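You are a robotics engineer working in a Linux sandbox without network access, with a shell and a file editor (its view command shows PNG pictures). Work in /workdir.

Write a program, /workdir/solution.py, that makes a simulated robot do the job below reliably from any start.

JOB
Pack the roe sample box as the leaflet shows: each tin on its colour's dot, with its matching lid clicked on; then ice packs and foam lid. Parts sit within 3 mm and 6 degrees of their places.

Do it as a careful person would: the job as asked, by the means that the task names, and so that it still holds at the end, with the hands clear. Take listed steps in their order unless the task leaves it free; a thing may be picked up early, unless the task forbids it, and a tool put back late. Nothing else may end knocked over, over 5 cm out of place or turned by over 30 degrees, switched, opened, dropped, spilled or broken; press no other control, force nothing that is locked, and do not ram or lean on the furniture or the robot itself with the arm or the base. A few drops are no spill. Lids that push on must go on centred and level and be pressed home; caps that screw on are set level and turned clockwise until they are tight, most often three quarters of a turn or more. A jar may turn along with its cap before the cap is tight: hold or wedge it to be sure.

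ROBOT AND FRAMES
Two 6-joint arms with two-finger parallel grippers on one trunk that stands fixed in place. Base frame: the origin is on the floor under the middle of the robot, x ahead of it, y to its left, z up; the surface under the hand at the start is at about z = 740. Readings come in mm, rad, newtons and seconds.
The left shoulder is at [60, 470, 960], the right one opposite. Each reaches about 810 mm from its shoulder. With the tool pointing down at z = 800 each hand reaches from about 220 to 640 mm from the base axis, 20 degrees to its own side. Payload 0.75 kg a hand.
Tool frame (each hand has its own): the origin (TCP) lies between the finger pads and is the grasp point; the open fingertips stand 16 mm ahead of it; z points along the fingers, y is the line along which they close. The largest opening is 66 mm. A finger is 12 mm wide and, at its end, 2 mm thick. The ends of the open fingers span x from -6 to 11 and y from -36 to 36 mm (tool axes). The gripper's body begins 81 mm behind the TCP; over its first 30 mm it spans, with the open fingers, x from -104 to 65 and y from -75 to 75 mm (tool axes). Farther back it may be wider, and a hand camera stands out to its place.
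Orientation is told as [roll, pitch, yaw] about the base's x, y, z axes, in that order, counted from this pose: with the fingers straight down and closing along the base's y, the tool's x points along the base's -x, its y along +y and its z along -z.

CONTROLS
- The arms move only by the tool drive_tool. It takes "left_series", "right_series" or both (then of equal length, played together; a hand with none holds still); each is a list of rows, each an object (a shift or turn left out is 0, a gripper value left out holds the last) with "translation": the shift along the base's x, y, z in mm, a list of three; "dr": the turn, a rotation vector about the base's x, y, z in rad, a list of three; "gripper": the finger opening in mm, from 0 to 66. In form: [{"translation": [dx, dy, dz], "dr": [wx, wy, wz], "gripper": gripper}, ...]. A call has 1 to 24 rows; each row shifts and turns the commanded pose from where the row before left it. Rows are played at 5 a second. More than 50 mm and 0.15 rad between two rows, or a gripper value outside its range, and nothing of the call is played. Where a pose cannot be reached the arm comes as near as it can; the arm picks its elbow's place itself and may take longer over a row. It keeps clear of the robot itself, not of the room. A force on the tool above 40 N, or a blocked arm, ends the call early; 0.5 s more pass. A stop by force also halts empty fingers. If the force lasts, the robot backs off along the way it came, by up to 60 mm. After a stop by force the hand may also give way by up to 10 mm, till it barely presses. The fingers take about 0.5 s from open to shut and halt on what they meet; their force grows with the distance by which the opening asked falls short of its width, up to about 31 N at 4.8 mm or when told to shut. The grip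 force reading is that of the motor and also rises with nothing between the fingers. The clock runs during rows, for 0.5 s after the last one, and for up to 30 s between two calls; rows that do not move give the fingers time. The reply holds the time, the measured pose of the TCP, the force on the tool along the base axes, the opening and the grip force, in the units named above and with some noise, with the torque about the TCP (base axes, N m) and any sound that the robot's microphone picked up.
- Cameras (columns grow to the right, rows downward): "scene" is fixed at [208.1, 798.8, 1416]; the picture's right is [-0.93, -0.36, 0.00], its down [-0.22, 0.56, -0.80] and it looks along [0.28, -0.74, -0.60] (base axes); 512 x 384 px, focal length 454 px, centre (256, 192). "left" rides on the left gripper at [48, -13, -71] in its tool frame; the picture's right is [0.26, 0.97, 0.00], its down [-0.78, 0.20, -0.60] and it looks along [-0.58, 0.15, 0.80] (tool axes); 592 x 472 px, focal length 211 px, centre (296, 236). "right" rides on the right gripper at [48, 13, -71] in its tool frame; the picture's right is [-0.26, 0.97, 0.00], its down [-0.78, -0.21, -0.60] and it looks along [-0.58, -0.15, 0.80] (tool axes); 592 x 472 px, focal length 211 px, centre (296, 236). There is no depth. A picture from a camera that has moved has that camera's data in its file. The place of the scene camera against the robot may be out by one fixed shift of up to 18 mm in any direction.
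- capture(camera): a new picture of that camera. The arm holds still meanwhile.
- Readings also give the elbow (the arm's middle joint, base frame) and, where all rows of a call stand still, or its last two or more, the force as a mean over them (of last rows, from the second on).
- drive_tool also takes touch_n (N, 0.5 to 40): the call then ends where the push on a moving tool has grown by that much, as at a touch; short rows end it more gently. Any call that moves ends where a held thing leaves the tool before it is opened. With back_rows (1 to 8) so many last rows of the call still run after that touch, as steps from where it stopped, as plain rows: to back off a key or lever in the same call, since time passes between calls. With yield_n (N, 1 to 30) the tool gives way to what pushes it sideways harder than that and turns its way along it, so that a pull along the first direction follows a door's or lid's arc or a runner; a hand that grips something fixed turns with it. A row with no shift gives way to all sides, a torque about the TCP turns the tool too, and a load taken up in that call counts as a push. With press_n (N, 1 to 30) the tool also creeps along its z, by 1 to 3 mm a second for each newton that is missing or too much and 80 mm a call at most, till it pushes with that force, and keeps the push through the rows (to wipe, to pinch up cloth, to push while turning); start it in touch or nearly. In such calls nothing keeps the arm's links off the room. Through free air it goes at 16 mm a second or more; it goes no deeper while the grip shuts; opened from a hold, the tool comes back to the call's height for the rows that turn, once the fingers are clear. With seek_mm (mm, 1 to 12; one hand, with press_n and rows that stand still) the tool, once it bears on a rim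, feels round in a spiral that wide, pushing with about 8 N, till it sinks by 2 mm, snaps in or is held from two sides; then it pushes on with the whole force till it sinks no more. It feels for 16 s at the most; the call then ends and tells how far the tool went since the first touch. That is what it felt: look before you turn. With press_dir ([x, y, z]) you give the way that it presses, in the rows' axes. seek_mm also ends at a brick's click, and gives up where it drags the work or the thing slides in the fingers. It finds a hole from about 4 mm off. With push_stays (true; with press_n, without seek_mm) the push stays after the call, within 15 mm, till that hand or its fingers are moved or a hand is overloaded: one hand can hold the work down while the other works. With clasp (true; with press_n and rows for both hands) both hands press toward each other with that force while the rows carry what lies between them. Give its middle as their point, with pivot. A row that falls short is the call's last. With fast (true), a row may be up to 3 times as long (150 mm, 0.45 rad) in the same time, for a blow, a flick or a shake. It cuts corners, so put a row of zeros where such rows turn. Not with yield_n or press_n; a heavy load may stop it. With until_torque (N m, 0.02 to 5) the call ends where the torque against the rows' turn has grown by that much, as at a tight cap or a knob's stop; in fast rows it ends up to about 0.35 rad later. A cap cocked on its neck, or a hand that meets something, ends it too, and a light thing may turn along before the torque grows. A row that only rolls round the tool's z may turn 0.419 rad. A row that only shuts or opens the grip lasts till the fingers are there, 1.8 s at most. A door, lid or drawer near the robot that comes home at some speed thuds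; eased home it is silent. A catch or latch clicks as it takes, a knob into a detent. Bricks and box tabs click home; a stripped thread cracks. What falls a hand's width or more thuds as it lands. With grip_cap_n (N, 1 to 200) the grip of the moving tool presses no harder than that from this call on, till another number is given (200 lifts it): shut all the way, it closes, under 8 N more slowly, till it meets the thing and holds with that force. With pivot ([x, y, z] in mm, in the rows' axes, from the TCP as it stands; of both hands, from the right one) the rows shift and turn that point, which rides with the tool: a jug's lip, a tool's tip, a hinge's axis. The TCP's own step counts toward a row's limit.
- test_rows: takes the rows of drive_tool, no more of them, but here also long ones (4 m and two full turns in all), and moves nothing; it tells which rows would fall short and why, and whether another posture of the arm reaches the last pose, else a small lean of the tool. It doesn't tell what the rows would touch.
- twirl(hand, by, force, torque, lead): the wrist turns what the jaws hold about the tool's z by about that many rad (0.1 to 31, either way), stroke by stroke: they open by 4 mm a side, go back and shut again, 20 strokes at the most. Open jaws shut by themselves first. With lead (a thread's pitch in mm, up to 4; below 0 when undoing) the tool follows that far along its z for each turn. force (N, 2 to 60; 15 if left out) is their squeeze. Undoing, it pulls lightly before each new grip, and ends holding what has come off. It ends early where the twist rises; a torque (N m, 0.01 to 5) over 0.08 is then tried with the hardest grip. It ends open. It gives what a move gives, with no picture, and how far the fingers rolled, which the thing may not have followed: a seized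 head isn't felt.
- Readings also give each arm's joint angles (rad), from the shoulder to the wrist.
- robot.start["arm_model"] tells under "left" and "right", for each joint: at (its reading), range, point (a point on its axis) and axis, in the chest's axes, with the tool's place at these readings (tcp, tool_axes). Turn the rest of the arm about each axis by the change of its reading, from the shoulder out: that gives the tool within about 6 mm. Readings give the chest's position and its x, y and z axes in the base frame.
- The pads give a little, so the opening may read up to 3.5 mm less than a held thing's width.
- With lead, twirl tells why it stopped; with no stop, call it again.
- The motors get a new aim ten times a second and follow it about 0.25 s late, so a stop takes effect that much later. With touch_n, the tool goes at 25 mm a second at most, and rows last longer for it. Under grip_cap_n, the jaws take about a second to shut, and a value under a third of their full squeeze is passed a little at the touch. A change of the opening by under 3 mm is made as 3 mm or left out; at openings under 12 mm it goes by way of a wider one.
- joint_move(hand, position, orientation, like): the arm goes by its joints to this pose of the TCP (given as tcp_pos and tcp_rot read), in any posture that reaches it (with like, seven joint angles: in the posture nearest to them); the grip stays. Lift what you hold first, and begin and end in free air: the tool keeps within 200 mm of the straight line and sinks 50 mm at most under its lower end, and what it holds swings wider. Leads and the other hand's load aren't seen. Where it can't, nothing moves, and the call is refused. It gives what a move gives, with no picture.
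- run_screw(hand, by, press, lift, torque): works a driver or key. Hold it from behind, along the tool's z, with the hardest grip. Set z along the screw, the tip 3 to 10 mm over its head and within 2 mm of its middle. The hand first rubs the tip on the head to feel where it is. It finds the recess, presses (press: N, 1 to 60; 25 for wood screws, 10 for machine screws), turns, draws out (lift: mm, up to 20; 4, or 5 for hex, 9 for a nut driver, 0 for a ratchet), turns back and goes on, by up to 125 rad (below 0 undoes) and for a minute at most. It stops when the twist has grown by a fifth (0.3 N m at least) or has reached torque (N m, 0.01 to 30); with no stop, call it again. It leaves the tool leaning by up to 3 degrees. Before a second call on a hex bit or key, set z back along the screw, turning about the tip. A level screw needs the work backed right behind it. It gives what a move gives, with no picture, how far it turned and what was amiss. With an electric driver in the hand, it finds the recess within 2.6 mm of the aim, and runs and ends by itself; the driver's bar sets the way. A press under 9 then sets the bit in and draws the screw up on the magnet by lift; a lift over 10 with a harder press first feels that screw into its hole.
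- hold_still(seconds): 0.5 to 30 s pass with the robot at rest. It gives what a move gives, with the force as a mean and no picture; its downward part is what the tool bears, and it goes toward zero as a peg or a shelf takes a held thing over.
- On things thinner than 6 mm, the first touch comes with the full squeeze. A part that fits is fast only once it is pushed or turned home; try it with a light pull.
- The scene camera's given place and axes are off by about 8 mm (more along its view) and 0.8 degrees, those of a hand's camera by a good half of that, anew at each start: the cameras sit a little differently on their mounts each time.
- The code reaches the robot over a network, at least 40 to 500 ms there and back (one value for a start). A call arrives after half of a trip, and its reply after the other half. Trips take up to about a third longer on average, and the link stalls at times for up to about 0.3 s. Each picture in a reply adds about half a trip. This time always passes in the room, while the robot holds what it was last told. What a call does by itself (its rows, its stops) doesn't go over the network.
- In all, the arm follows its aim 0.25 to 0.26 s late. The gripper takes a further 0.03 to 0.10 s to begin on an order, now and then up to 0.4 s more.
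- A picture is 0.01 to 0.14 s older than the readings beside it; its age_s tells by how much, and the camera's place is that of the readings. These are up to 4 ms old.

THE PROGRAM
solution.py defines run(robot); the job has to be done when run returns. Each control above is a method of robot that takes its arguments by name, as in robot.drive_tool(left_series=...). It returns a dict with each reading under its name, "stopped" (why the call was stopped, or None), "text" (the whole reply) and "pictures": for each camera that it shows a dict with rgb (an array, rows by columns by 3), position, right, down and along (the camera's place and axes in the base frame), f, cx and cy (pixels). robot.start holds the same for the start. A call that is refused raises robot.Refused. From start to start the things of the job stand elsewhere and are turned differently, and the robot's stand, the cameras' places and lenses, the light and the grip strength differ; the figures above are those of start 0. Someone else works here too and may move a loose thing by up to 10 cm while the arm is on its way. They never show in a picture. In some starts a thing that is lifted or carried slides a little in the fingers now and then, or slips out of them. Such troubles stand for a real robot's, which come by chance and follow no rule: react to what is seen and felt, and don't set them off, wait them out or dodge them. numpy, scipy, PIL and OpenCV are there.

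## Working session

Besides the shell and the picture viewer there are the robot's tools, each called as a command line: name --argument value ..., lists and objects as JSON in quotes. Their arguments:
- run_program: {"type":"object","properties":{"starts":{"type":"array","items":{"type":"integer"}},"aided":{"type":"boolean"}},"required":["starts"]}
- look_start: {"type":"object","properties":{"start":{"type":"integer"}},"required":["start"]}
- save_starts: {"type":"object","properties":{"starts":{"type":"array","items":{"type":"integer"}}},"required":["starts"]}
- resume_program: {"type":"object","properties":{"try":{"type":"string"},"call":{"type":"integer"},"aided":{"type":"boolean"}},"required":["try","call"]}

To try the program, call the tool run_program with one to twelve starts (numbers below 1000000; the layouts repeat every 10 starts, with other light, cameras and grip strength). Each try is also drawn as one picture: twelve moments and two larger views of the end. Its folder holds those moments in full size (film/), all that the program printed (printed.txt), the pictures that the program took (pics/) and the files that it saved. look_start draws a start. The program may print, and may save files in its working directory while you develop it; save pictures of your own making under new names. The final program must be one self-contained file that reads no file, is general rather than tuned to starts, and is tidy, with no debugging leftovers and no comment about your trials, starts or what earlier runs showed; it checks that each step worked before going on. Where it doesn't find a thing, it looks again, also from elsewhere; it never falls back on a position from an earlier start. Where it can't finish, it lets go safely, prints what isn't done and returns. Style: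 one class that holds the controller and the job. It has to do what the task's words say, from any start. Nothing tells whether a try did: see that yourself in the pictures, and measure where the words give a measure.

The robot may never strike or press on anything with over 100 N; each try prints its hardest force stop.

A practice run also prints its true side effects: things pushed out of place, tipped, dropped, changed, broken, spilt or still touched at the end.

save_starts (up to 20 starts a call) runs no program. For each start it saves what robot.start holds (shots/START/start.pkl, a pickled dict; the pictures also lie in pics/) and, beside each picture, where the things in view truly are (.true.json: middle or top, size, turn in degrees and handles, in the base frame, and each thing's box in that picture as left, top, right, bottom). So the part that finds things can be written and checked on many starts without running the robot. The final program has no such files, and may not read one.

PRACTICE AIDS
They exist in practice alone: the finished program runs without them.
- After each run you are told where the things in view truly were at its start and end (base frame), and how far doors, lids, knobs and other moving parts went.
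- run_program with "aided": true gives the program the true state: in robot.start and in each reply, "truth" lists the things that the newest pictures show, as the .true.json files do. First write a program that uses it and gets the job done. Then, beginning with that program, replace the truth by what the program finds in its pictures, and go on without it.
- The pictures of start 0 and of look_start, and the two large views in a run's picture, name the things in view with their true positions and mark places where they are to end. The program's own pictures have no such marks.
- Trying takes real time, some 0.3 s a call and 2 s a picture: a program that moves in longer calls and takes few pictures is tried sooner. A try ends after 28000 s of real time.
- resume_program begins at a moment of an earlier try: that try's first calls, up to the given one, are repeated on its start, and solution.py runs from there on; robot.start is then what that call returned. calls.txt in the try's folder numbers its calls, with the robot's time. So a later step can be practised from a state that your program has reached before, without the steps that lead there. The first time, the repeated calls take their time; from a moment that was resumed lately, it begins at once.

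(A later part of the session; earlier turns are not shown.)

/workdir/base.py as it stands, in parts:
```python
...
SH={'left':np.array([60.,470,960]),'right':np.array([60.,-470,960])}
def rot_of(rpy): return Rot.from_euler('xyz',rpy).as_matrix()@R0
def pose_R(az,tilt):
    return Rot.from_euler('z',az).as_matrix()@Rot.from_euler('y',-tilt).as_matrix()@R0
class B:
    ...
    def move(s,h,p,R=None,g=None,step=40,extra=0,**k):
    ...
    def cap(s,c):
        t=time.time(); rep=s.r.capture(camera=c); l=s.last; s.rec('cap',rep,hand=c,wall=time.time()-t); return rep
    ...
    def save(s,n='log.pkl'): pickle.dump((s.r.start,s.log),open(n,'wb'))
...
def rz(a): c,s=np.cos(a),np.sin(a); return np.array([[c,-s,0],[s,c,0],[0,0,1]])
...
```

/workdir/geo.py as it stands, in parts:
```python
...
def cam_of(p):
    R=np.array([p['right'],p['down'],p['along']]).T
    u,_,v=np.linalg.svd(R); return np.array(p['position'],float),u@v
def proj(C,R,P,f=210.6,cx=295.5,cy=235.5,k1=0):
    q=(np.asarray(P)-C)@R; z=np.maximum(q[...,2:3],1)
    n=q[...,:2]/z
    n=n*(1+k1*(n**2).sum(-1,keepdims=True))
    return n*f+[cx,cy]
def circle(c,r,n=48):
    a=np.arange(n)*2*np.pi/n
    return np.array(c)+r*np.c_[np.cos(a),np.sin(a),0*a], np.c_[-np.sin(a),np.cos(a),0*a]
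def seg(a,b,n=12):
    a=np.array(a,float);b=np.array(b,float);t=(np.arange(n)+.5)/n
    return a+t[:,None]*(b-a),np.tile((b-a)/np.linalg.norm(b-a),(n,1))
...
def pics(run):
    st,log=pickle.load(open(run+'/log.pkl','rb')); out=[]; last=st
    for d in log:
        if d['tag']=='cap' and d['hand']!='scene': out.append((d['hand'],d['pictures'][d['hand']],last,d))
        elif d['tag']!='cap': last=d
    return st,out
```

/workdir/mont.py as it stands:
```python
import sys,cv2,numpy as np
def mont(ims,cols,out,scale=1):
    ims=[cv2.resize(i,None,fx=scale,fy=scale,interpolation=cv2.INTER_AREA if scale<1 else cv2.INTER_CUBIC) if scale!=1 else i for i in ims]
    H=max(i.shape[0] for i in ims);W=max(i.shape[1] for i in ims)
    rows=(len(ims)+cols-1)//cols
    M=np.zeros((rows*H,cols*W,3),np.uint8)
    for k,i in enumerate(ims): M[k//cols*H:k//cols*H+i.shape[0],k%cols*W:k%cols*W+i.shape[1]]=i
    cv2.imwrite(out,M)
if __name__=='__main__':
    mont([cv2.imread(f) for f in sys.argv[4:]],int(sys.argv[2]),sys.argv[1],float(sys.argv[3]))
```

View /workdir/v/m.png

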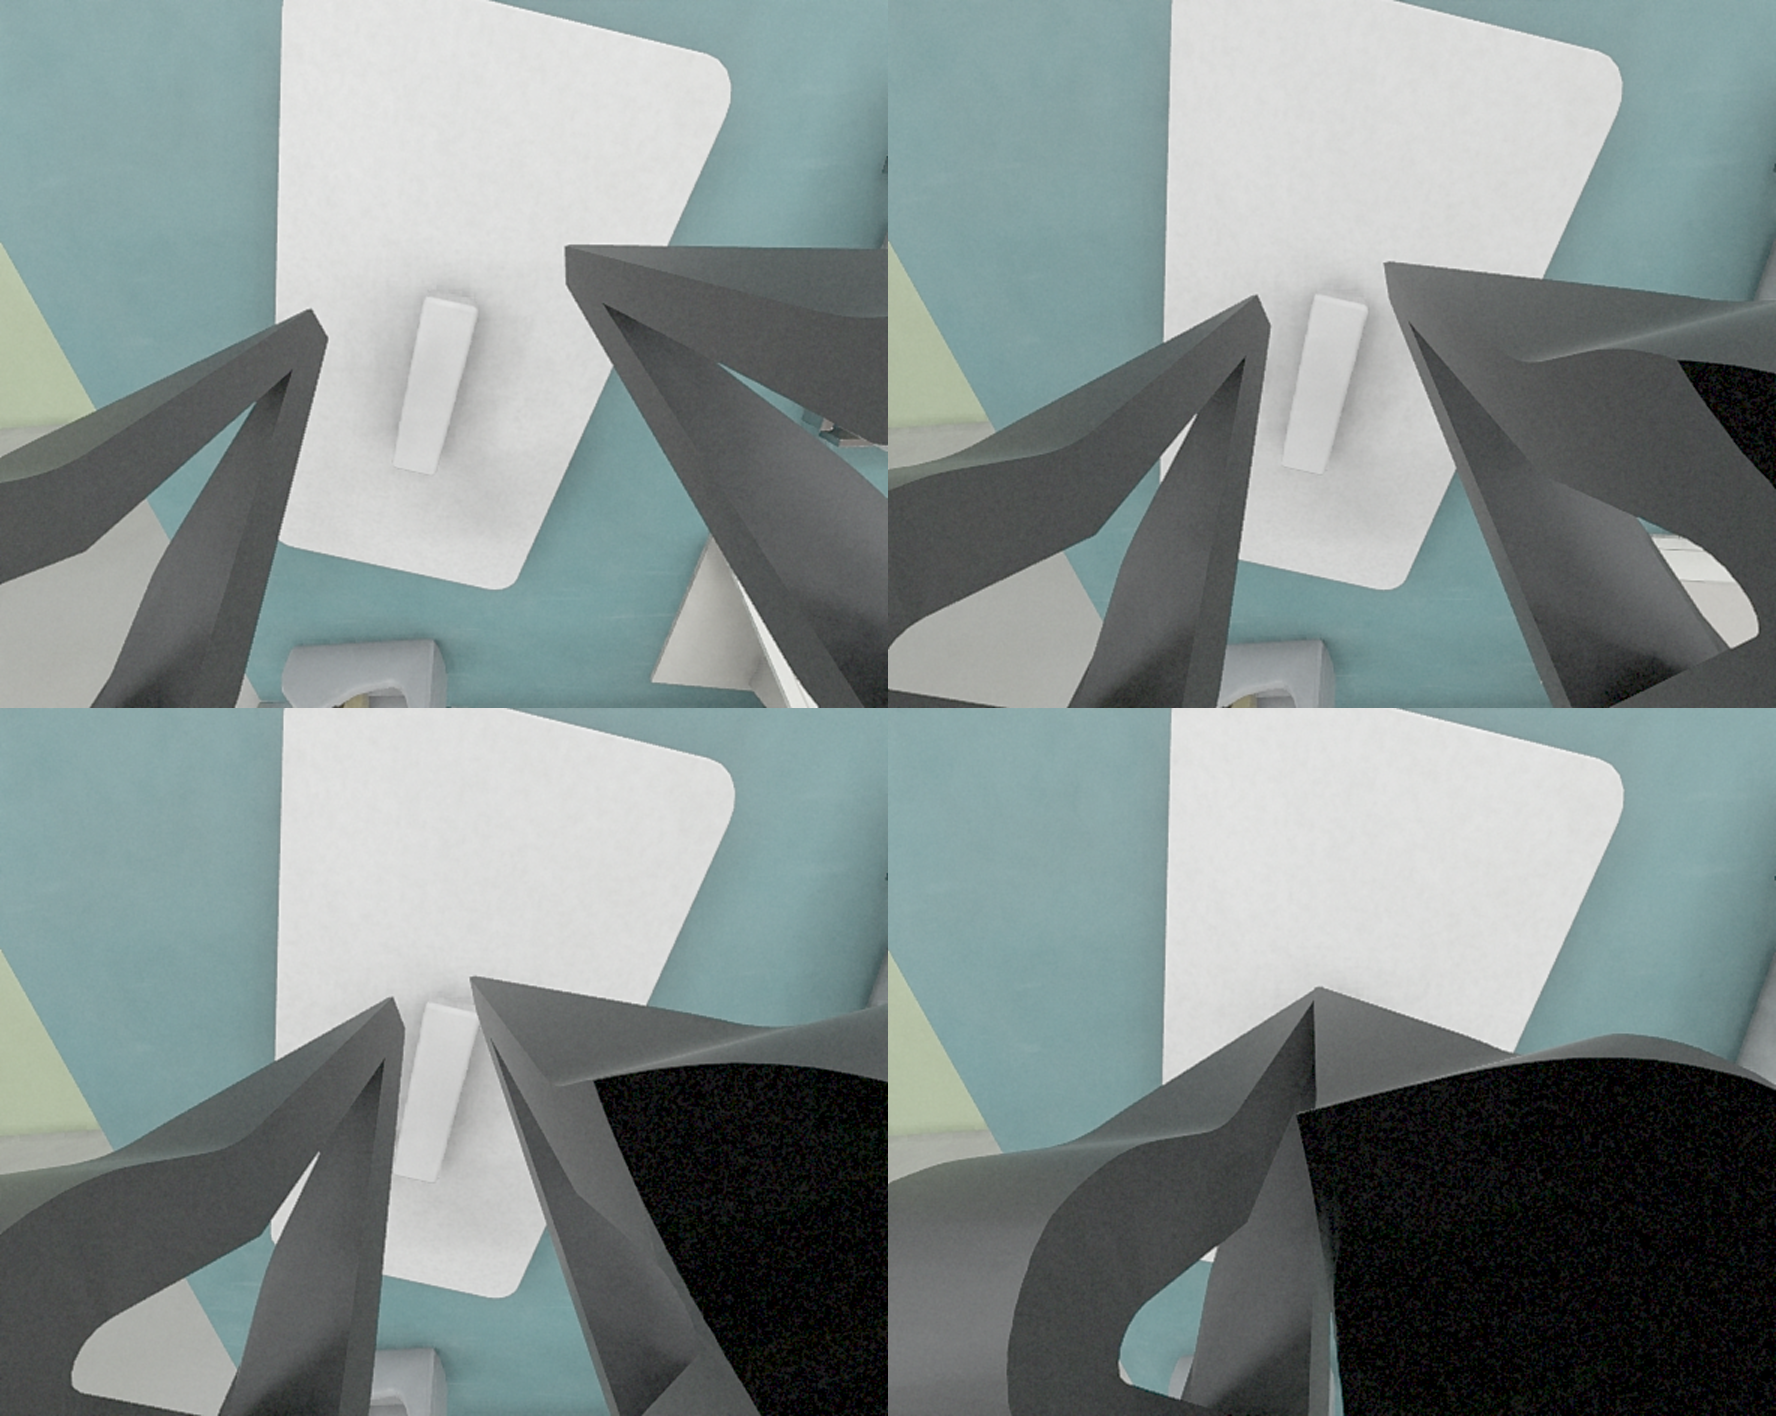

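```bash
cd /workdir; cat > f6.py <<'E'
from base import *
from geo import *
from mont import mont
np.set_printoptions(suppress=True,linewidth=200,precision=2)
def nominal(h):
    s=1 if h=='right' else -1
    R=Rot.from_rotvec([-0.44770451,-0.582075,1.757638]).as_matrix()
    if h=='left': R=np.diag([1,-1,1.])@R@np.diag([-1,1,1.])
    return np.array([47.5,12.7*s,-71.7]),R
D=[]
for i in range(20):
    s=pickle.load(open(f'shots/{i}/start.pkl','rb'))
    for h in('left','right'):
        D.append((h,len(D),66,s['pictures'][h]['rgb']))
        p=s['pictures'][h];C,R=cam_of(p);Rt=rot_of(s[h+'_tcp_rot'])
        if i<4: print(h,(C-s[h+'_tcp_pos'])@Rt,np.degrees(Rot.from_matrix(Rt.T@R@nominal(h)[1].T).as_rotvec()))
for h,p,rd,_ in pics('runs/005_start0')[1][36:40]: D.append((h,1,rd['right_opening'],p['rgb']))
g0=np.array([6,1,16, 20,14,  -6,0,16, -22,4, 0.])
def model(g,op):
    P=[];T=[];S=[]
    for s in(-1,1):
        a=np.array([g[0],g[1],g[2]]);b=np.array([g[3],g[4],-24]);c=np.array([g[5],g[6],g[7]]);d=np.array([g[8],g[9],-34]);e=np.array([g[0],g[10],g[2]])
        for u,v,n in((b,a+.06*(b-a),16),(e+.2*(c-e),c+.2*(e-c),6),(c+.06*(d-c),d,16)):
            p,t=seg((u+[0,op/2,0])*[1,s,1],(v+[0,op/2,0])*[1,s,1],n);P.append(p);T.append(t*s)
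    return np.vstack(P),np.vstack(T)
def cam(h,x): C,R=nominal(h);return C+x[:3],Rot.from_rotvec(x[3:]).as_matrix()@R
def ssearch(img,uv,nrm,L):
    t=np.arange(-L,L+.01,.5);pts=uv[:,None,:]+t[None,:,None]*nrm[:,None,:]
    pr=map_coordinates(img,[pts[...,1],pts[...,0]],order=1,mode='nearest')
    g=pr[:,2:]-pr[:,:-2];t=t[1:-1];k=np.argmax(g*np.exp(-.5*(t/L)**2),1).clip(1,len(t)-2);i=np.arange(len(uv));a,b,c=g[i,k-1],g[i,k],g[i,k+1]
    return t[k]+.5*np.clip(.5*(a-c)/np.minimum(a-2*b+c,-1e-6),-1,1),b
N=40;X=np.zeros((N,6));g=g0.copy();X[1,:3]=[-6,-1,8]
grey=[d[3].max(2).astype(np.float32) for d in D];clip=[cv2.GaussianBlur(np.clip(a,55,85),(0,0),1.) for a in grey]
from scipy.sparse import lil_matrix
for L in (40,30,25,20,15,10,8,6,4,3,3,2):
    obs=[]
    for k,(h,i,op,_) in enumerate(D):
        M,T=model(g,op);C,R=cam(h,X[i]);uv=proj(C,R,M);t=proj(C,R,M+T*.1)-uv;t/=np.linalg.norm(t,axis=1)[:,None];n=np.c_[-t[:,1],t[:,0]]
        if k==0 and L==40: sg=np.sign(-n[0,1])
        n=n*sg;d,gr=ssearch(clip[k] if L>4 else grey[k],uv,n,L);u=uv+d[:,None]*n;ok=(gr>5)&(u>3).all(1)&(u<[588,468]).all(1);obs.append((ok,u[ok],n[ok]))
    def res(x):
        gg=x[:11];XX=x[11:].reshape(N,6);r=[(gg-g0)*np.array([.3,.3,30,.1,.1,.3,.3,.3,.1,.1,.3]),[(gg[0]+gg[5])*10],(XX*np.r_[[.1]*3,[60]*3]).ravel()]
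        for (h,i,op,_),(ok,u,n) in zip(D,obs):
            e=((proj(*cam(h,XX[i]),model(gg,op)[0][ok])-u)*n).sum(1);r.append(e/np.sqrt(1+(e/(L/5))**2)**.9)
        return np.concatenate(r)
    x=np.r_[g,X.ravel()];m=len(res(x));S=lil_matrix((m,len(x)));S[:,:11]=1;o=12
    for j in range(6*N): S[o+j,11+j]=1
    o+=6*N
    for (h,i,op,_),(ok,u,n) in zip(D,obs): S[o:o+ok.sum(),11+6*i:17+6*i]=1;o+=ok.sum()
    s=least_squares(res,x,jac_sparsity=S,x_scale='jac',max_nfev=12);g=s.x[:11];X=s.x[11:].reshape(N,6)
    print(L,np.median(abs(s.fun[252:])).round(2),g)
Y=np.c_[X[:,:3],np.degrees(X[:,3:])];print(Y[:6]);print(Y[0::2].mean(0),Y[1::2].mean(0),Y.std(0),abs(Y).max(0))
ims=[]
for k in (0,1,2,5,9,43):
    h,i,op,im=D[k];im=im[:,:,::-1].copy()
    for u in proj(*cam(h,X[i]),model(g,op)[0]).clip(-1e3,1e3): cv2.circle(im,tuple(int(round(a)) for a in u),1,(0,0,255),-1)
    ims.append(im[120:])
mont(ims,3,'v/m.png')
E
time python3 f6.py
```

```text
left [ 49.02 -11.87 -69.93] [ 0.12 -0.05 -0.16]
right [ 47.73  13.37 -72.13] [ 0.03 -0.05  0.01]
left [ 47.35 -12.66 -70.1 ] [ 0.08 -0.04 -0.03]
right [ 47.88  12.04 -71.55] [ 0.02 -0.05  0.14]
left [ 47.66 -13.68 -70.08] [-0.03 -0.05 -0.15]
right [ 48.36  12.5  -71.57] [-0.04  0.03  0.02]
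left [ 49.   -13.31 -70.01] [-0.    0.01 -0.07]
right [ 48.17  13.2  -71.39] [-0.01 -0.01  0.09]
40 0.29 [  5.01   2.66  16.    13.92  19.87  -4.99   0.47  14.39 -21.45   4.71   0.42]
30 0.2 [  4.73   2.16  16.    13.28  18.28  -4.72   0.2   15.65 -22.35   4.87   0.44]
25 0.2 [  4.75   2.27  16.    13.43  18.02  -4.75   0.26  15.57 -22.22   4.84   0.41]
20 0.2 [  4.74   2.31  16.    13.35  18.25  -4.74   0.25  15.61 -22.36   4.89   0.39]
15 0.19 [  4.75   2.16  16.    13.38  18.04  -4.75   0.23  15.57 -22.33   4.87   0.39]
10 0.18 [  4.75   2.24  16.    13.35  18.21  -4.75   0.24  15.65 -22.36   4.89   0.38]
8 0.18 [  4.76   2.14  16.    13.38  18.08  -4.76   0.24  15.61 -22.34   4.88   0.39]
6 0.18 [  4.76   2.21  16.    13.37  18.14  -4.75   0.24  15.63 -22.33   4.88   0.38]
4 0.12 [  4.85   2.31  16.    13.27  18.7   -4.85   0.05  15.76 -22.53   4.88   0.12]
3 0.1 [  4.82   2.51  16.    13.27  18.77  -4.81   0.04  15.77 -22.55   4.89   0.1 ]
3 0.1 [  4.81   2.51  16.    13.29  18.69  -4.81   0.04  15.78 -22.52   4.87   0.1 ]
2 0.09 [  4.82   2.46  16.    13.31  18.61  -4.82   0.07  15.74 -22.47   4.87   0.14]
[[ -5.2   -0.74   3.16  -0.11   0.14  -0.01]
 [-11.78  -1.37  12.11  -0.14  -0.06  -0.28]
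 [-11.06  -0.65   8.96   0.08  -0.23  -0.32]
 [ -4.54  -0.83   0.78  -0.04   0.01   0.62]
 [ -3.18   1.97  10.28   0.1   -0.03   0.06]
 [ -2.04   1.4   -3.73  -0.05  -0.29   0.19]]
[-1.23  0.3   0.32  0.01  0.06 -0.05] [-2.62 -0.91  2.84 -0.05 -0.09  0.16] [3.46 2.71 5.25 0.21 0.27 0.28] [11.78  7.67 12.11  0.65  0.82  0.89]
real	0m23.519s
user	0m22.924s
sys	0m0.397s
```

View /workdir/v/m.png

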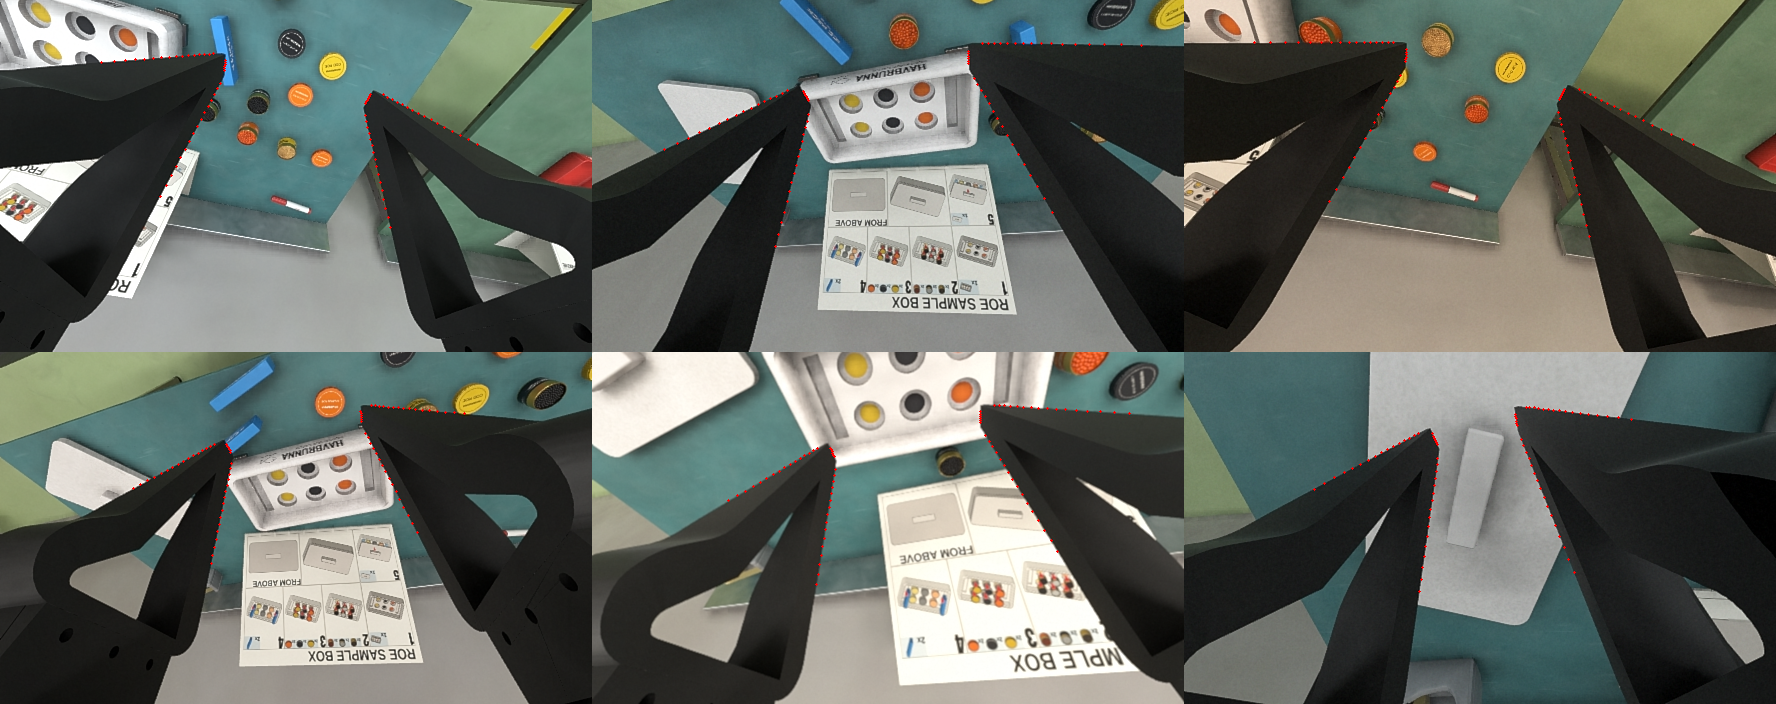

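```bash
cd /workdir; cat > e4.py <<'E'
def run(robot):
    b=B(robot)
    def go(h,r,az,z,t,tw=0):
        az=np.radians(az)*(1 if h=='right' else -1)
        p=np.r_[SH[h][:2]+r*np.array([np.cos(az),np.sin(az)]),z]
        b.move(h,p,pose_R(az,np.radians(t))@rz(np.radians(tw)),extra=2)
    for h in ('left','right'): go(h,280,0,1000,0)
    V={'right':[(280,0,1000,0,0),(420,-15,1000,-10,0),(530,15,980,0,0),(550,40,980,0,0),(600,45,940,20,-30),(500,35,920,10,30),(540,60,980,0,0),(400,50,980,0,0)],
       'left':[(280,0,1000,0,0),(420,5,980,0,0),(550,10,980,0,0),(550,32,980,0,0),(600,45,940,20,30),(600,55,960,25,-20),(540,60,980,0,0),(400,50,980,0,0)]}
    for h in ('right','left'):
        for v in V[h]: go(h,*v); b.cap(h)
        go(h,280,0,1000,0)
    b.save()
E
cat base.py e4.py > solution.py
```

```text
(no output)
```

run_program --starts '[0,1,2,3,4,5,16,17,18,19]'

```text
start 0: the program ran to its end; ended at 61 s after 36 calls; force stops 0; side effects: none; picture: runs/006_start0/film.png
truly, at the start (base frame, mm): orange roe tin middle [610.0, 222.0, 757.0], turned -104.0 degrees; orange roe tin middle [347.0, -46.0, 757.0], turned 19.0 degrees; black roe tin middle [518.0, 229.0, 757.0], turned 9.0 degrees; black roe tin middle [571.0, 125.0, 757.0], turned -61.0 degrees; yellow roe tin middle [627.0, 322.0, 757.0], turned 77.0 degrees; yellow roe tin middle [294.0, 214.0, 757.0], turned -66.0 degrees; small ice pack middle [431.0, 148.0, 760.0], turned -162.0 degrees; small ice pack middle [316.0, -174.0, 760.0], turned -153.0 degrees; foam box lid middle [526.0, -493.0, 762.0], turned -19.0 degrees; orange tin lid middle [480.0, 311.0, 746.0], turned 82.0 degrees; orange tin lid middle [640.0, 421.0, 746.0], turned 80.0 degrees; black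 tin lid middle [383.0, 262.0, 746.0], turned 75.0 degrees; black tin lid middle [265.0, -90.0, 746.0], turned -14.0 degrees; yellow tin lid middle [307.0, 79.0, 746.0], turned 115.0 degrees; yellow tin lid middle [400.0, 353.0, 746.0], turned -64.0 degrees; foam sample box middle [495.0, -100.0, 771.0], turned -90.0 degrees
truly, at the end (base frame, mm): orange roe tin middle [610.0, 222.0, 757.0], turned -104.0 degrees; orange roe tin middle [347.0, -46.0, 757.0], turned 19.0 degrees; black roe tin middle [518.0, 229.0, 757.0], turned 9.0 degrees; black roe tin middle [571.0, 125.0, 757.0], turned -61.0 degrees; yellow roe tin middle [627.0, 322.0, 757.0], turned 77.0 degrees; yellow roe tin middle [294.0, 214.0, 757.0], turned -66.0 degrees; small ice pack middle [431.0, 148.0, 760.0], turned -162.0 degrees; small ice pack middle [316.0, -174.0, 760.0], turned -153.0 degrees; foam box lid middle [526.0, -493.0, 762.0], turned -19.0 degrees; orange tin lid middle [480.0, 311.0, 746.0], turned 82.0 degrees; orange tin lid middle [640.0, 421.0, 746.0], turned 80.0 degrees; black tin lid middle [383.0, 262.0, 746.0], turned 75.0 degrees; black tin lid middle [265.0, -90.0, 746.0], turned -14.0 degrees; yellow tin lid middle [307.0, 79.0, 746.0], turned 115.0 degrees; yellow tin lid middle [400.0, 353.0, 746.0], turned -64.0 degrees

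start 1: the program ran to its end; ended at 45 s after 36 calls; force stops 0; side effects: none; picture: runs/006_start1/film.png
truly, at the start (base frame, mm): orange roe tin middle [572.0, 336.0, 757.0], turned 36.0 degrees; orange roe tin middle [504.0, 60.0, 757.0], turned 20.0 degrees; black roe tin middle [404.0, 102.0, 757.0], turned 63.0 degrees; black roe tin middle [649.0, 134.0, 757.0], turned 110.0 degrees; yellow roe tin middle [462.0, 242.0, 757.0], turned 40.0 degrees; yellow roe tin middle [296.0, -46.0, 757.0], turned -145.0 degrees; small ice pack middle [323.0, -147.0, 760.0], turned -169.0 degrees; small ice pack middle [317.0, -228.0, 760.0], turned -26.0 degrees; foam box lid middle [447.0, -585.0, 762.0], turned 19.0 degrees; orange tin lid middle [274.0, 302.0, 746.0], turned 173.0 degrees; orange tin lid middle [727.0, 253.0, 746.0], turned -35.0 degrees; black tin lid middle [312.0, 210.0, 746.0], turned 11.0 degrees; black tin lid middle [301.0, 88.0, 746.0], turned -60.0 degrees; yellow tin lid middle [477.0, 371.0, 746.0], turned 169.0 degrees; yellow tin lid middle [546.0, 170.0, 746.0], turned 146.0 degrees; foam sample box middle [495.0, -150.0, 771.0], turned -90.0 degrees
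truly, at the end (base frame, mm): orange roe tin middle [572.0, 336.0, 757.0], turned 36.0 degrees; orange roe tin middle [504.0, 60.0, 757.0], turned 20.0 degrees; black roe tin middle [404.0, 102.0, 757.0], turned 63.0 degrees; black roe tin middle [649.0, 134.0, 757.0], turned 110.0 degrees; yellow roe tin middle [462.0, 242.0, 757.0], turned 40.0 degrees; yellow roe tin middle [296.0, -46.0, 757.0], turned -145.0 degrees; small ice pack middle [323.0, -147.0, 760.0], turned -169.0 degrees; small ice pack middle [317.0, -228.0, 760.0], turned -26.0 degrees; foam box lid middle [447.0, -585.0, 762.0], turned 19.0 degrees; orange tin lid middle [274.0, 302.0, 746.0], turned 173.0 degrees; orange tin lid middle [727.0, 253.0, 746.0], turned -35.0 degrees; black tin lid middle [312.0, 210.0, 746.0], turned 11.0 degrees; black tin lid middle [301.0, 88.0, 746.0], turned -60.0 degrees; yellow tin lid middle [477.0, 371.0, 746.0], turned 169.0 degrees; yellow tin lid middle [546.0, 170.0, 746.0], turned 146.0 degrees; foam sample box middle [495.0, -150.0, 771.0], turned -90.0 degrees

start 2: the program ran to its end; ended at 46 s after 36 calls; force stops 0; side effects: none; picture: runs/006_start2/film.png
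truly, at the start (base frame, mm): orange roe tin middle [620.0, 255.0, 757.0], turned -94.0 degrees; orange roe tin middle [541.0, 172.0, 757.0], turned -134.0 degrees; black roe tin middle [466.0, 371.0, 757.0], turned -11.0 degrees; black roe tin middle [698.0, 242.0, 757.0], turned 52.0 degrees; yellow roe tin middle [534.0, 282.0, 757.0], turned 138.0 degrees; yellow roe tin middle [447.0, 177.0, 757.0], turned 24.0 degrees; small ice pack middle [308.0, -111.0, 760.0], turned -74.0 degrees; small ice pack middle [401.0, -167.0, 760.0], turned 112.0 degrees; foam box lid middle [482.0, -496.0, 762.0], turned -146.0 degrees; orange tin lid middle [364.0, 310.0, 746.0], turned -122.0 degrees; orange tin lid middle [383.0, 23.0, 746.0], turned -105.0 degrees; black tin lid middle [639.0, 405.0, 746.0], turned -14.0 degrees; black tin lid middle [330.0, 143.0, 746.0], turned 87.0 degrees; yellow tin lid middle [447.0, 465.0, 746.0], turned -172.0 degrees; yellow tin lid middle [448.0, 265.0, 746.0], turned -86.0 degrees; foam sample box middle [545.0, -50.0, 771.0], turned -90.0 degrees
truly, at the end (base frame, mm): orange roe tin middle [620.0, 255.0, 757.0], turned -94.0 degrees; orange roe tin middle [541.0, 172.0, 757.0], turned -134.0 degrees; black roe tin middle [466.0, 371.0, 757.0], turned -11.0 degrees; black roe tin middle [698.0, 242.0, 757.0], turned 52.0 degrees; yellow roe tin middle [534.0, 282.0, 757.0], turned 138.0 degrees; yellow roe tin middle [447.0, 177.0, 757.0], turned 24.0 degrees; small ice pack middle [308.0, -111.0, 760.0], turned -74.0 degrees; small ice pack middle [401.0, -167.0, 760.0], turned 112.0 degrees; foam box lid middle [482.0, -496.0, 762.0], turned -146.0 degrees; orange tin lid middle [364.0, 310.0, 746.0], turned -122.0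 degrees; orange tin lid middle [383.0, 23.0, 746.0], turned -105.0 degrees; black tin lid middle [639.0, 405.0, 746.0], turned -14.0 degrees; black tin lid middle [330.0, 143.0, 746.0], turned 87.0 degrees; yellow tin lid middle [447.0, 465.0, 746.0], turned -172.0 degrees; yellow tin lid middle [448.0, 265.0, 746.0], turned -86.0 degrees

start 3: the program ran to its end; ended at 49 s after 36 calls; force stops 0; side effects: none; picture: runs/006_start3/film.png
truly, at the start (base frame, mm): orange roe tin middle [567.0, 360.0, 757.0], turned -89.0 degrees; orange roe tin middle [643.0, 422.0, 757.0], turned -177.0 degrees; black roe tin middle [495.0, 331.0, 757.0], turned 146.0 degrees; black roe tin middle [731.0, 272.0, 757.0], turned -8.0 degrees; yellow roe tin middle [564.0, 471.0, 757.0], turned 108.0 degrees; yellow roe tin middle [301.0, 168.0, 757.0], turned -118.0 degrees; small ice pack middle [275.0, -104.0, 760.0], turned 105.0 degrees; small ice pack middle [623.0, 6.0, 760.0], turned -85.0 degrees; foam box lid middle [458.0, -408.0, 762.0], turned -131.0 degrees; orange tin lid middle [310.0, 293.0, 746.0], turned 178.0 degrees; orange tin lid middle [329.0, 63.0, 746.0], turned 107.0 degrees; black tin lid middle [350.0, 421.0, 746.0], turned -12.0 degrees; black tin lid middle [400.0, 239.0, 746.0], turned -98.0 degrees; yellow tin lid middle [488.0, 207.0, 746.0], turned 84.0 degrees; yellow tin lid middle [403.0, 339.0, 746.0], turned -21.0 degrees; foam sample box middle [495.0, 0.0, 771.0], turned -90.0 degrees
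truly, at the end (base frame, mm): orange roe tin middle [567.0, 360.0, 757.0], turned -89.0 degrees; orange roe tin middle [643.0, 422.0, 757.0], turned -177.0 degrees; black roe tin middle [495.0, 331.0, 757.0], turned 146.0 degrees; black roe tin middle [731.0, 272.0, 757.0], turned -8.0 degrees; yellow roe tin middle [564.0, 471.0, 757.0], turned 108.0 degrees; yellow roe tin middle [301.0, 168.0, 757.0], turned -118.0 degrees; small ice pack middle [275.0, -104.0, 760.0], turned 105.0 degrees; small ice pack middle [623.0, 6.0, 760.0], turned -85.0 degrees; foam box lid middle [458.0, -408.0, 762.0], turned -131.0 degrees; orange tin lid middle [310.0, 293.0, 746.0], turned 178.0 degrees; orange tin lid middle [329.0, 63.0, 746.0], turned 107.0 degrees; black tin lid middle [350.0, 421.0, 746.0], turned -12.0 degrees; black tin lid middle [400.0, 239.0, 746.0], turned -98.0 degrees; yellow tin lid middle [488.0, 207.0, 746.0], turned 84.0 degrees; yellow tin lid middle [403.0, 339.0, 746.0], turned -21.0 degrees

start 4: the program ran to its end; ended at 59 s after 36 calls; force stops 0; side effects: none; picture: runs/006_start4/film.png
truly, at the start (base frame, mm): orange roe tin middle [379.0, 84.0, 757.0], turned -77.0 degrees; orange roe tin middle [514.0, -76.0, 757.0], turned -81.0 degrees; black roe tin middle [590.0, 115.0, 757.0], turned -47.0 degrees; black roe tin middle [647.0, -255.0, 757.0], turned -20.0 degrees; yellow roe tin middle [281.0, 15.0, 757.0], turned 66.0 degrees; yellow roe tin middle [512.0, 206.0, 757.0], turned -132.0 degrees; small ice pack middle [337.0, -241.0, 760.0], turned -93.0 degrees; small ice pack middle [324.0, -401.0, 760.0], turned 39.0 degrees; foam box lid middle [386.0, -681.0, 762.0], turned -80.0 degrees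; orange tin lid middle [360.0, 231.0, 746.0], turned 153.0 degrees; orange tin lid middle [276.0, -226.0, 746.0], turned -164.0 degrees; black tin lid middle [575.0, 18.0, 746.0], turned 25.0 degrees; black tin lid middle [291.0, -112.0, 746.0], turned 61.0 degrees; yellow tin lid middle [243.0, 112.0, 746.0], turned -52.0 degrees; yellow tin lid middle [383.0, -19.0, 746.0], turned 120.0 degrees; foam sample box middle [495.0, -300.0, 771.0], turned -90.0 degrees
truly, at the end (base frame, mm): orange roe tin middle [379.0, 84.0, 757.0], turned -77.0 degrees; orange roe tin middle [514.0, -76.0, 757.0], turned -81.0 degrees; black roe tin middle [590.0, 115.0, 757.0], turned -47.0 degrees; black roe tin middle [647.0, -255.0, 757.0], turned -20.0 degrees; yellow roe tin middle [281.0, 15.0, 757.0], turned 66.0 degrees; yellow roe tin middle [512.0, 206.0, 757.0], turned -132.0 degrees; small ice pack middle [337.0, -241.0, 760.0], turned -93.0 degrees; small ice pack middle [324.0, -401.0, 760.0], turned 39.0 degrees; foam box lid middle [386.0, -681.0, 762.0], turned -80.0 degrees; orange tin lid middle [360.0, 231.0, 746.0], turned 153.0 degrees; orange tin lid middle [276.0, -226.0, 746.0], turned -164.0 degrees; black tin lid middle [575.0, 18.0, 746.0], turned 25.0 degrees; black tin lid middle [291.0, -112.0, 746.0], turned 61.0 degrees; yellow tin lid middle [243.0, 112.0, 746.0], turned -52.0 degrees; yellow tin lid middle [383.0, -19.0, 746.0], turned 120.0 degrees; foam sample box middle [495.0, -300.0, 771.0], turned -90.0 degrees

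start 5: the program ran to its end; ended at 46 s after 36 calls; force stops 0; side effects: none; picture: runs/006_start5/film.png
truly, at the start (base frame, mm): orange roe tin middle [554.0, 190.0, 757.0], turned -128.0 degrees; orange roe tin middle [552.0, 105.0, 757.0], turned 6.0 degrees; black roe tin middle [715.0, 213.0, 757.0], turned 118.0 degrees; black roe tin middle [633.0, 108.0, 757.0], turned -57.0 degrees; yellow roe tin middle [638.0, 297.0, 757.0], turned -99.0 degrees; yellow roe tin middle [553.0, 304.0, 757.0], turned -24.0 degrees; small ice pack middle [318.0, -94.0, 760.0], turned -83.0 degrees; small ice pack middle [397.0, -162.0, 760.0], turned 93.0 degrees; foam box lid middle [510.0, -538.0, 762.0], turned 159.0 degrees; orange tin lid middle [338.0, 179.0, 746.0], turned 107.0 degrees; orange tin lid middle [458.0, 73.0, 746.0], turned -51.0 degrees; black tin lid middle [446.0, 325.0, 746.0], turned 176.0 degrees; black tin lid middle [333.0, 31.0, 746.0], turned -32.0 degrees; yellow tin lid middle [355.0, 309.0, 746.0], turned -107.0 degrees; yellow tin lid middle [443.0, 161.0, 746.0], turned -14.0 degrees; foam sample box middle [545.0, -150.0, 771.0], turned -90.0 degrees
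truly, at the end (base frame, mm): orange roe tin middle [554.0, 190.0, 757.0], turned -128.0 degrees; orange roe tin middle [552.0, 105.0, 757.0], turned 6.0 degrees; black roe tin middle [715.0, 213.0, 757.0], turned 118.0 degrees; black roe tin middle [633.0, 108.0, 757.0], turned -57.0 degrees; yellow roe tin middle [638.0, 297.0, 757.0], turned -99.0 degrees; yellow roe tin middle [553.0, 304.0, 757.0], turned -24.0 degrees; small ice pack middle [318.0, -94.0, 760.0], turned -83.0 degrees; small ice pack middle [397.0, -162.0, 760.0], turned 93.0 degrees; foam box lid middle [510.0, -538.0, 762.0], turned 159.0 degrees; orange tin lid middle [338.0, 179.0, 746.0], turned 107.0 degrees; orange tin lid middle [458.0, 73.0, 746.0], turned -51.0 degrees; black tin lid middle [446.0, 325.0, 746.0], turned 176.0 degrees; black tin lid middle [333.0, 31.0, 746.0], turned -32.0 degrees; yellow tin lid middle [355.0, 309.0, 746.0], turned -107.0 degrees; yellow tin lid middle [443.0, 161.0, 746.0], turned -14.0 degrees; foam sample box middle [545.0, -150.0, 771.0], turned -90.0 degrees

start 16: the program ran to its end; ended at 50 s after 36 calls; force stops 0; side effects: none; picture: runs/006_start16/film.png
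truly, at the start (base frame, mm): orange roe tin middle [352.0, 313.0, 757.0], turned 54.0 degrees; orange roe tin middle [463.0, 479.0, 757.0], turned -164.0 degrees; black roe tin middle [505.0, 383.0, 757.0], turned -14.0 degrees; black roe tin middle [645.0, 216.0, 757.0], turned -13.0 degrees; yellow roe tin middle [616.0, 328.0, 757.0], turned 94.0 degrees; yellow roe tin middle [551.0, 197.0, 757.0], turned -143.0 degrees; small ice pack middle [376.0, -35.0, 760.0], turned 170.0 degrees; small ice pack middle [378.0, -161.0, 760.0], turned -107.0 degrees; foam box lid middle [536.0, -350.0, 762.0], turned 5.0 degrees; orange tin lid middle [397.0, 50.0, 746.0], turned 47.0 degrees; orange tin lid middle [388.0, 156.0, 746.0], turned 31.0 degrees; black tin lid middle [591.0, 418.0, 746.0], turned -34.0 degrees; black tin lid middle [481.0, 295.0, 746.0], turned 150.0 degrees; yellow tin lid middle [343.0, 467.0, 746.0], turned 43.0 degrees; yellow tin lid middle [746.0, 256.0, 746.0], turned -66.0 degrees; foam sample box middle [545.0, -50.0, 771.0], turned -90.0 degrees
truly, at the end (base frame, mm): orange roe tin middle [352.0, 313.0, 757.0], turned 54.0 degrees; orange roe tin middle [463.0, 479.0, 757.0], turned -164.0 degrees; black roe tin middle [505.0, 383.0, 757.0], turned -14.0 degrees; black roe tin middle [645.0, 216.0, 757.0], turned -13.0 degrees; yellow roe tin middle [616.0, 328.0, 757.0], turned 94.0 degrees; yellow roe tin middle [551.0, 197.0, 757.0], turned -143.0 degrees; small ice pack middle [376.0, -35.0, 760.0], turned 170.0 degrees; small ice pack middle [378.0, -161.0, 760.0], turned -107.0 degrees; foam box lid middle [536.0, -350.0, 762.0], turned 5.0 degrees; orange tin lid middle [397.0, 50.0, 746.0], turned 47.0 degrees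; orange tin lid middle [388.0, 156.0, 746.0], turned 31.0 degrees; black tin lid middle [591.0, 418.0, 746.0], turned -34.0 degrees; black tin lid middle [481.0, 295.0, 746.0], turned 150.0 degrees; yellow tin lid middle [343.0, 467.0, 746.0], turned 43.0 degrees; yellow tin lid middle [746.0, 256.0, 746.0], turned -66.0 degrees

start 17: the program ran to its end; ended at 55 s after 36 calls; force stops 0; side effects: none; picture: runs/006_start17/film.png
truly, at the start (base frame, mm): orange roe tin middle [537.0, 337.0, 757.0], turned -99.0 degrees; orange roe tin middle [578.0, 252.0, 757.0], turned 177.0 degrees; black roe tin middle [504.0, 166.0, 757.0], turned -141.0 degrees; black roe tin middle [678.0, 144.0, 757.0], turned -114.0 degrees; yellow roe tin middle [638.0, 328.0, 757.0], turned -164.0 degrees; yellow roe tin middle [424.0, 469.0, 757.0], turned -125.0 degrees; small ice pack middle [319.0, 120.0, 760.0], turned 176.0 degrees; small ice pack middle [320.0, -67.0, 760.0], turned 79.0 degrees; foam box lid middle [449.0, -442.0, 762.0], turned 123.0 degrees; orange tin lid middle [375.0, 260.0, 746.0], turned 103.0 degrees; orange tin lid middle [425.0, 181.0, 746.0], turned -9.0 degrees; black tin lid middle [457.0, 339.0, 746.0], turned -83.0 degrees; black tin lid middle [287.0, 196.0, 746.0], turned -51.0 degrees; yellow tin lid middle [303.0, 374.0, 746.0], turned -180.0 degrees; yellow tin lid middle [575.0, 423.0, 746.0], turned 135.0 degrees; foam sample box middle [495.0, -50.0, 771.0], turned -90.0 degrees
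truly, at the end (base frame, mm): orange roe tin middle [537.0, 337.0, 757.0], turned -99.0 degrees; orange roe tin middle [578.0, 252.0, 757.0], turned 177.0 degrees; black roe tin middle [504.0, 166.0, 757.0], turned -141.0 degrees; black roe tin middle [678.0, 144.0, 757.0], turned -114.0 degrees; yellow roe tin middle [638.0, 328.0, 757.0], turned -164.0 degrees; yellow roe tin middle [424.0, 469.0, 757.0], turned -125.0 degrees; small ice pack middle [319.0, 120.0, 760.0], turned 176.0 degrees; small ice pack middle [320.0, -67.0, 760.0], turned 79.0 degrees; foam box lid middle [449.0, -442.0, 762.0], turned 123.0 degrees; orange tin lid middle [375.0, 260.0, 746.0], turned 103.0 degrees; orange tin lid middle [425.0, 181.0, 746.0], turned -9.0 degrees; black tin lid middle [457.0, 339.0, 746.0], turned -83.0 degrees; black tin lid middle [287.0, 196.0, 746.0], turned -51.0 degrees; yellow tin lid middle [303.0, 374.0, 746.0], turned -180.0 degrees; yellow tin lid middle [575.0, 423.0, 746.0], turned 135.0 degrees

start 18: the program ran to its end; ended at 47 s after 36 calls; force stops 0; side effects: none; picture: runs/006_start18/film.png
truly, at the start (base frame, mm): orange roe tin middle [649.0, 222.0, 757.0], turned 165.0 degrees; orange roe tin middle [421.0, 380.0, 757.0], turned -79.0 degrees; black roe tin middle [771.0, 311.0, 757.0], turned 139.0 degrees; black roe tin middle [516.0, 198.0, 757.0], turned -163.0 degrees; yellow roe tin middle [676.0, 299.0, 757.0], turned 73.0 degrees; yellow roe tin middle [373.0, 301.0, 757.0], turned -89.0 degrees; small ice pack middle [274.0, -95.0, 760.0], turned 88.0 degrees; small ice pack middle [367.0, -79.0, 760.0], turned 93.0 degrees; foam box lid middle [526.0, -467.0, 762.0], turned -84.0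 degrees; orange tin lid middle [343.0, 142.0, 746.0], turned 123.0 degrees; orange tin lid middle [511.0, 116.0, 746.0], turned -59.0 degrees; black tin lid middle [295.0, 397.0, 746.0], turned 80.0 degrees; black tin lid middle [291.0, 31.0, 746.0], turned 47.0 degrees; yellow tin lid middle [294.0, 226.0, 746.0], turned -83.0 degrees; yellow tin lid middle [560.0, 276.0, 746.0], turned 179.0 degrees; foam sample box middle [495.0, -100.0, 771.0], turned -90.0 degrees
truly, at the end (base frame, mm): orange roe tin middle [649.0, 222.0, 757.0], turned 165.0 degrees; orange roe tin middle [421.0, 380.0, 757.0], turned -79.0 degrees; black roe tin middle [771.0, 311.0, 757.0], turned 139.0 degrees; black roe tin middle [516.0, 198.0, 757.0], turned -163.0 degrees; yellow roe tin middle [676.0, 299.0, 757.0], turned 73.0 degrees; yellow roe tin middle [373.0, 301.0, 757.0], turned -89.0 degrees; small ice pack middle [274.0, -95.0, 760.0], turned 88.0 degrees; small ice pack middle [367.0, -79.0, 760.0], turned 93.0 degrees; foam box lid middle [526.0, -467.0, 762.0], turned -84.0 degrees; orange tin lid middle [343.0, 142.0, 746.0], turned 123.0 degrees; orange tin lid middle [511.0, 116.0, 746.0], turned -59.0 degrees; black tin lid middle [295.0, 397.0, 746.0], turned 80.0 degrees; black tin lid middle [291.0, 31.0, 746.0], turned 47.0 degrees; yellow tin lid middle [294.0, 226.0, 746.0], turned -83.0 degrees; yellow tin lid middle [560.0, 276.0, 746.0], turned 179.0 degrees

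start 19: the program ran to its end; ended at 50 s after 36 calls; force stops 0; side effects: none; picture: runs/006_start19/film.png
truly, at the start (base frame, mm): orange roe tin middle [435.0, 111.0, 757.0], turned -158.0 degrees; orange roe tin middle [637.0, 232.0, 757.0], turned -116.0 degrees; black roe tin middle [699.0, 350.0, 757.0], turned -59.0 degrees; black roe tin middle [603.0, 97.0, 757.0], turned 178.0 degrees; yellow roe tin middle [423.0, 319.0, 757.0], turned 157.0 degrees; yellow roe tin middle [675.0, 75.0, 757.0], turned -161.0 degrees; small ice pack middle [361.0, -97.0, 760.0], turned -166.0 degrees; small ice pack middle [365.0, -285.0, 760.0], turned -159.0 degrees; foam box lid middle [527.0, -529.0, 762.0], turned 162.0 degrees; orange tin lid middle [354.0, 3.0, 746.0], turned -60.0 degrees; orange tin lid middle [361.0, 200.0, 746.0], turned 10.0 degrees; black tin lid middle [457.0, 230.0, 746.0], turned -132.0 degrees; black tin lid middle [341.0, 84.0, 746.0], turned -5.0 degrees; yellow tin lid middle [339.0, 347.0, 746.0], turned -58.0 degrees; yellow tin lid middle [521.0, 85.0, 746.0], turned 0.0 degrees; foam sample box middle [545.0, -150.0, 771.0], turned -90.0 degrees
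truly, at the end (base frame, mm): orange roe tin middle [435.0, 111.0, 757.0], turned -158.0 degrees; orange roe tin middle [637.0, 232.0, 757.0], turned -116.0 degrees; black roe tin middle [699.0, 350.0, 757.0], turned -59.0 degrees; black roe tin middle [603.0, 97.0, 757.0], turned 178.0 degrees; yellow roe tin middle [423.0, 319.0, 757.0], turned 157.0 degrees; yellow roe tin middle [675.0, 75.0, 757.0], turned -161.0 degrees; small ice pack middle [361.0, -97.0, 760.0], turned -166.0 degrees; small ice pack middle [365.0, -285.0, 760.0], turned -159.0 degrees; foam box lid middle [527.0, -529.0, 762.0], turned 162.0 degrees; orange tin lid middle [354.0, 3.0, 746.0], turned -60.0 degrees; orange tin lid middle [361.0, 200.0, 746.0], turned 10.0 degrees; black tin lid middle [457.0, 230.0, 746.0], turned -132.0 degrees; black tin lid middle [341.0, 84.0, 746.0], turned -5.0 degrees; yellow tin lid middle [339.0, 347.0, 746.0], turned -58.0 degrees; yellow tin lid middle [521.0, 85.0, 746.0], turned 0.0 degrees
```

```bash
cd /workdir; python3 mont.py v/m.png 4 0.7 $(ls runs/006_start3/pics/*right.png | tail -8) $(ls runs/006_start3/pics/*left.png | tail -8)
```

```text
(no output)
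```

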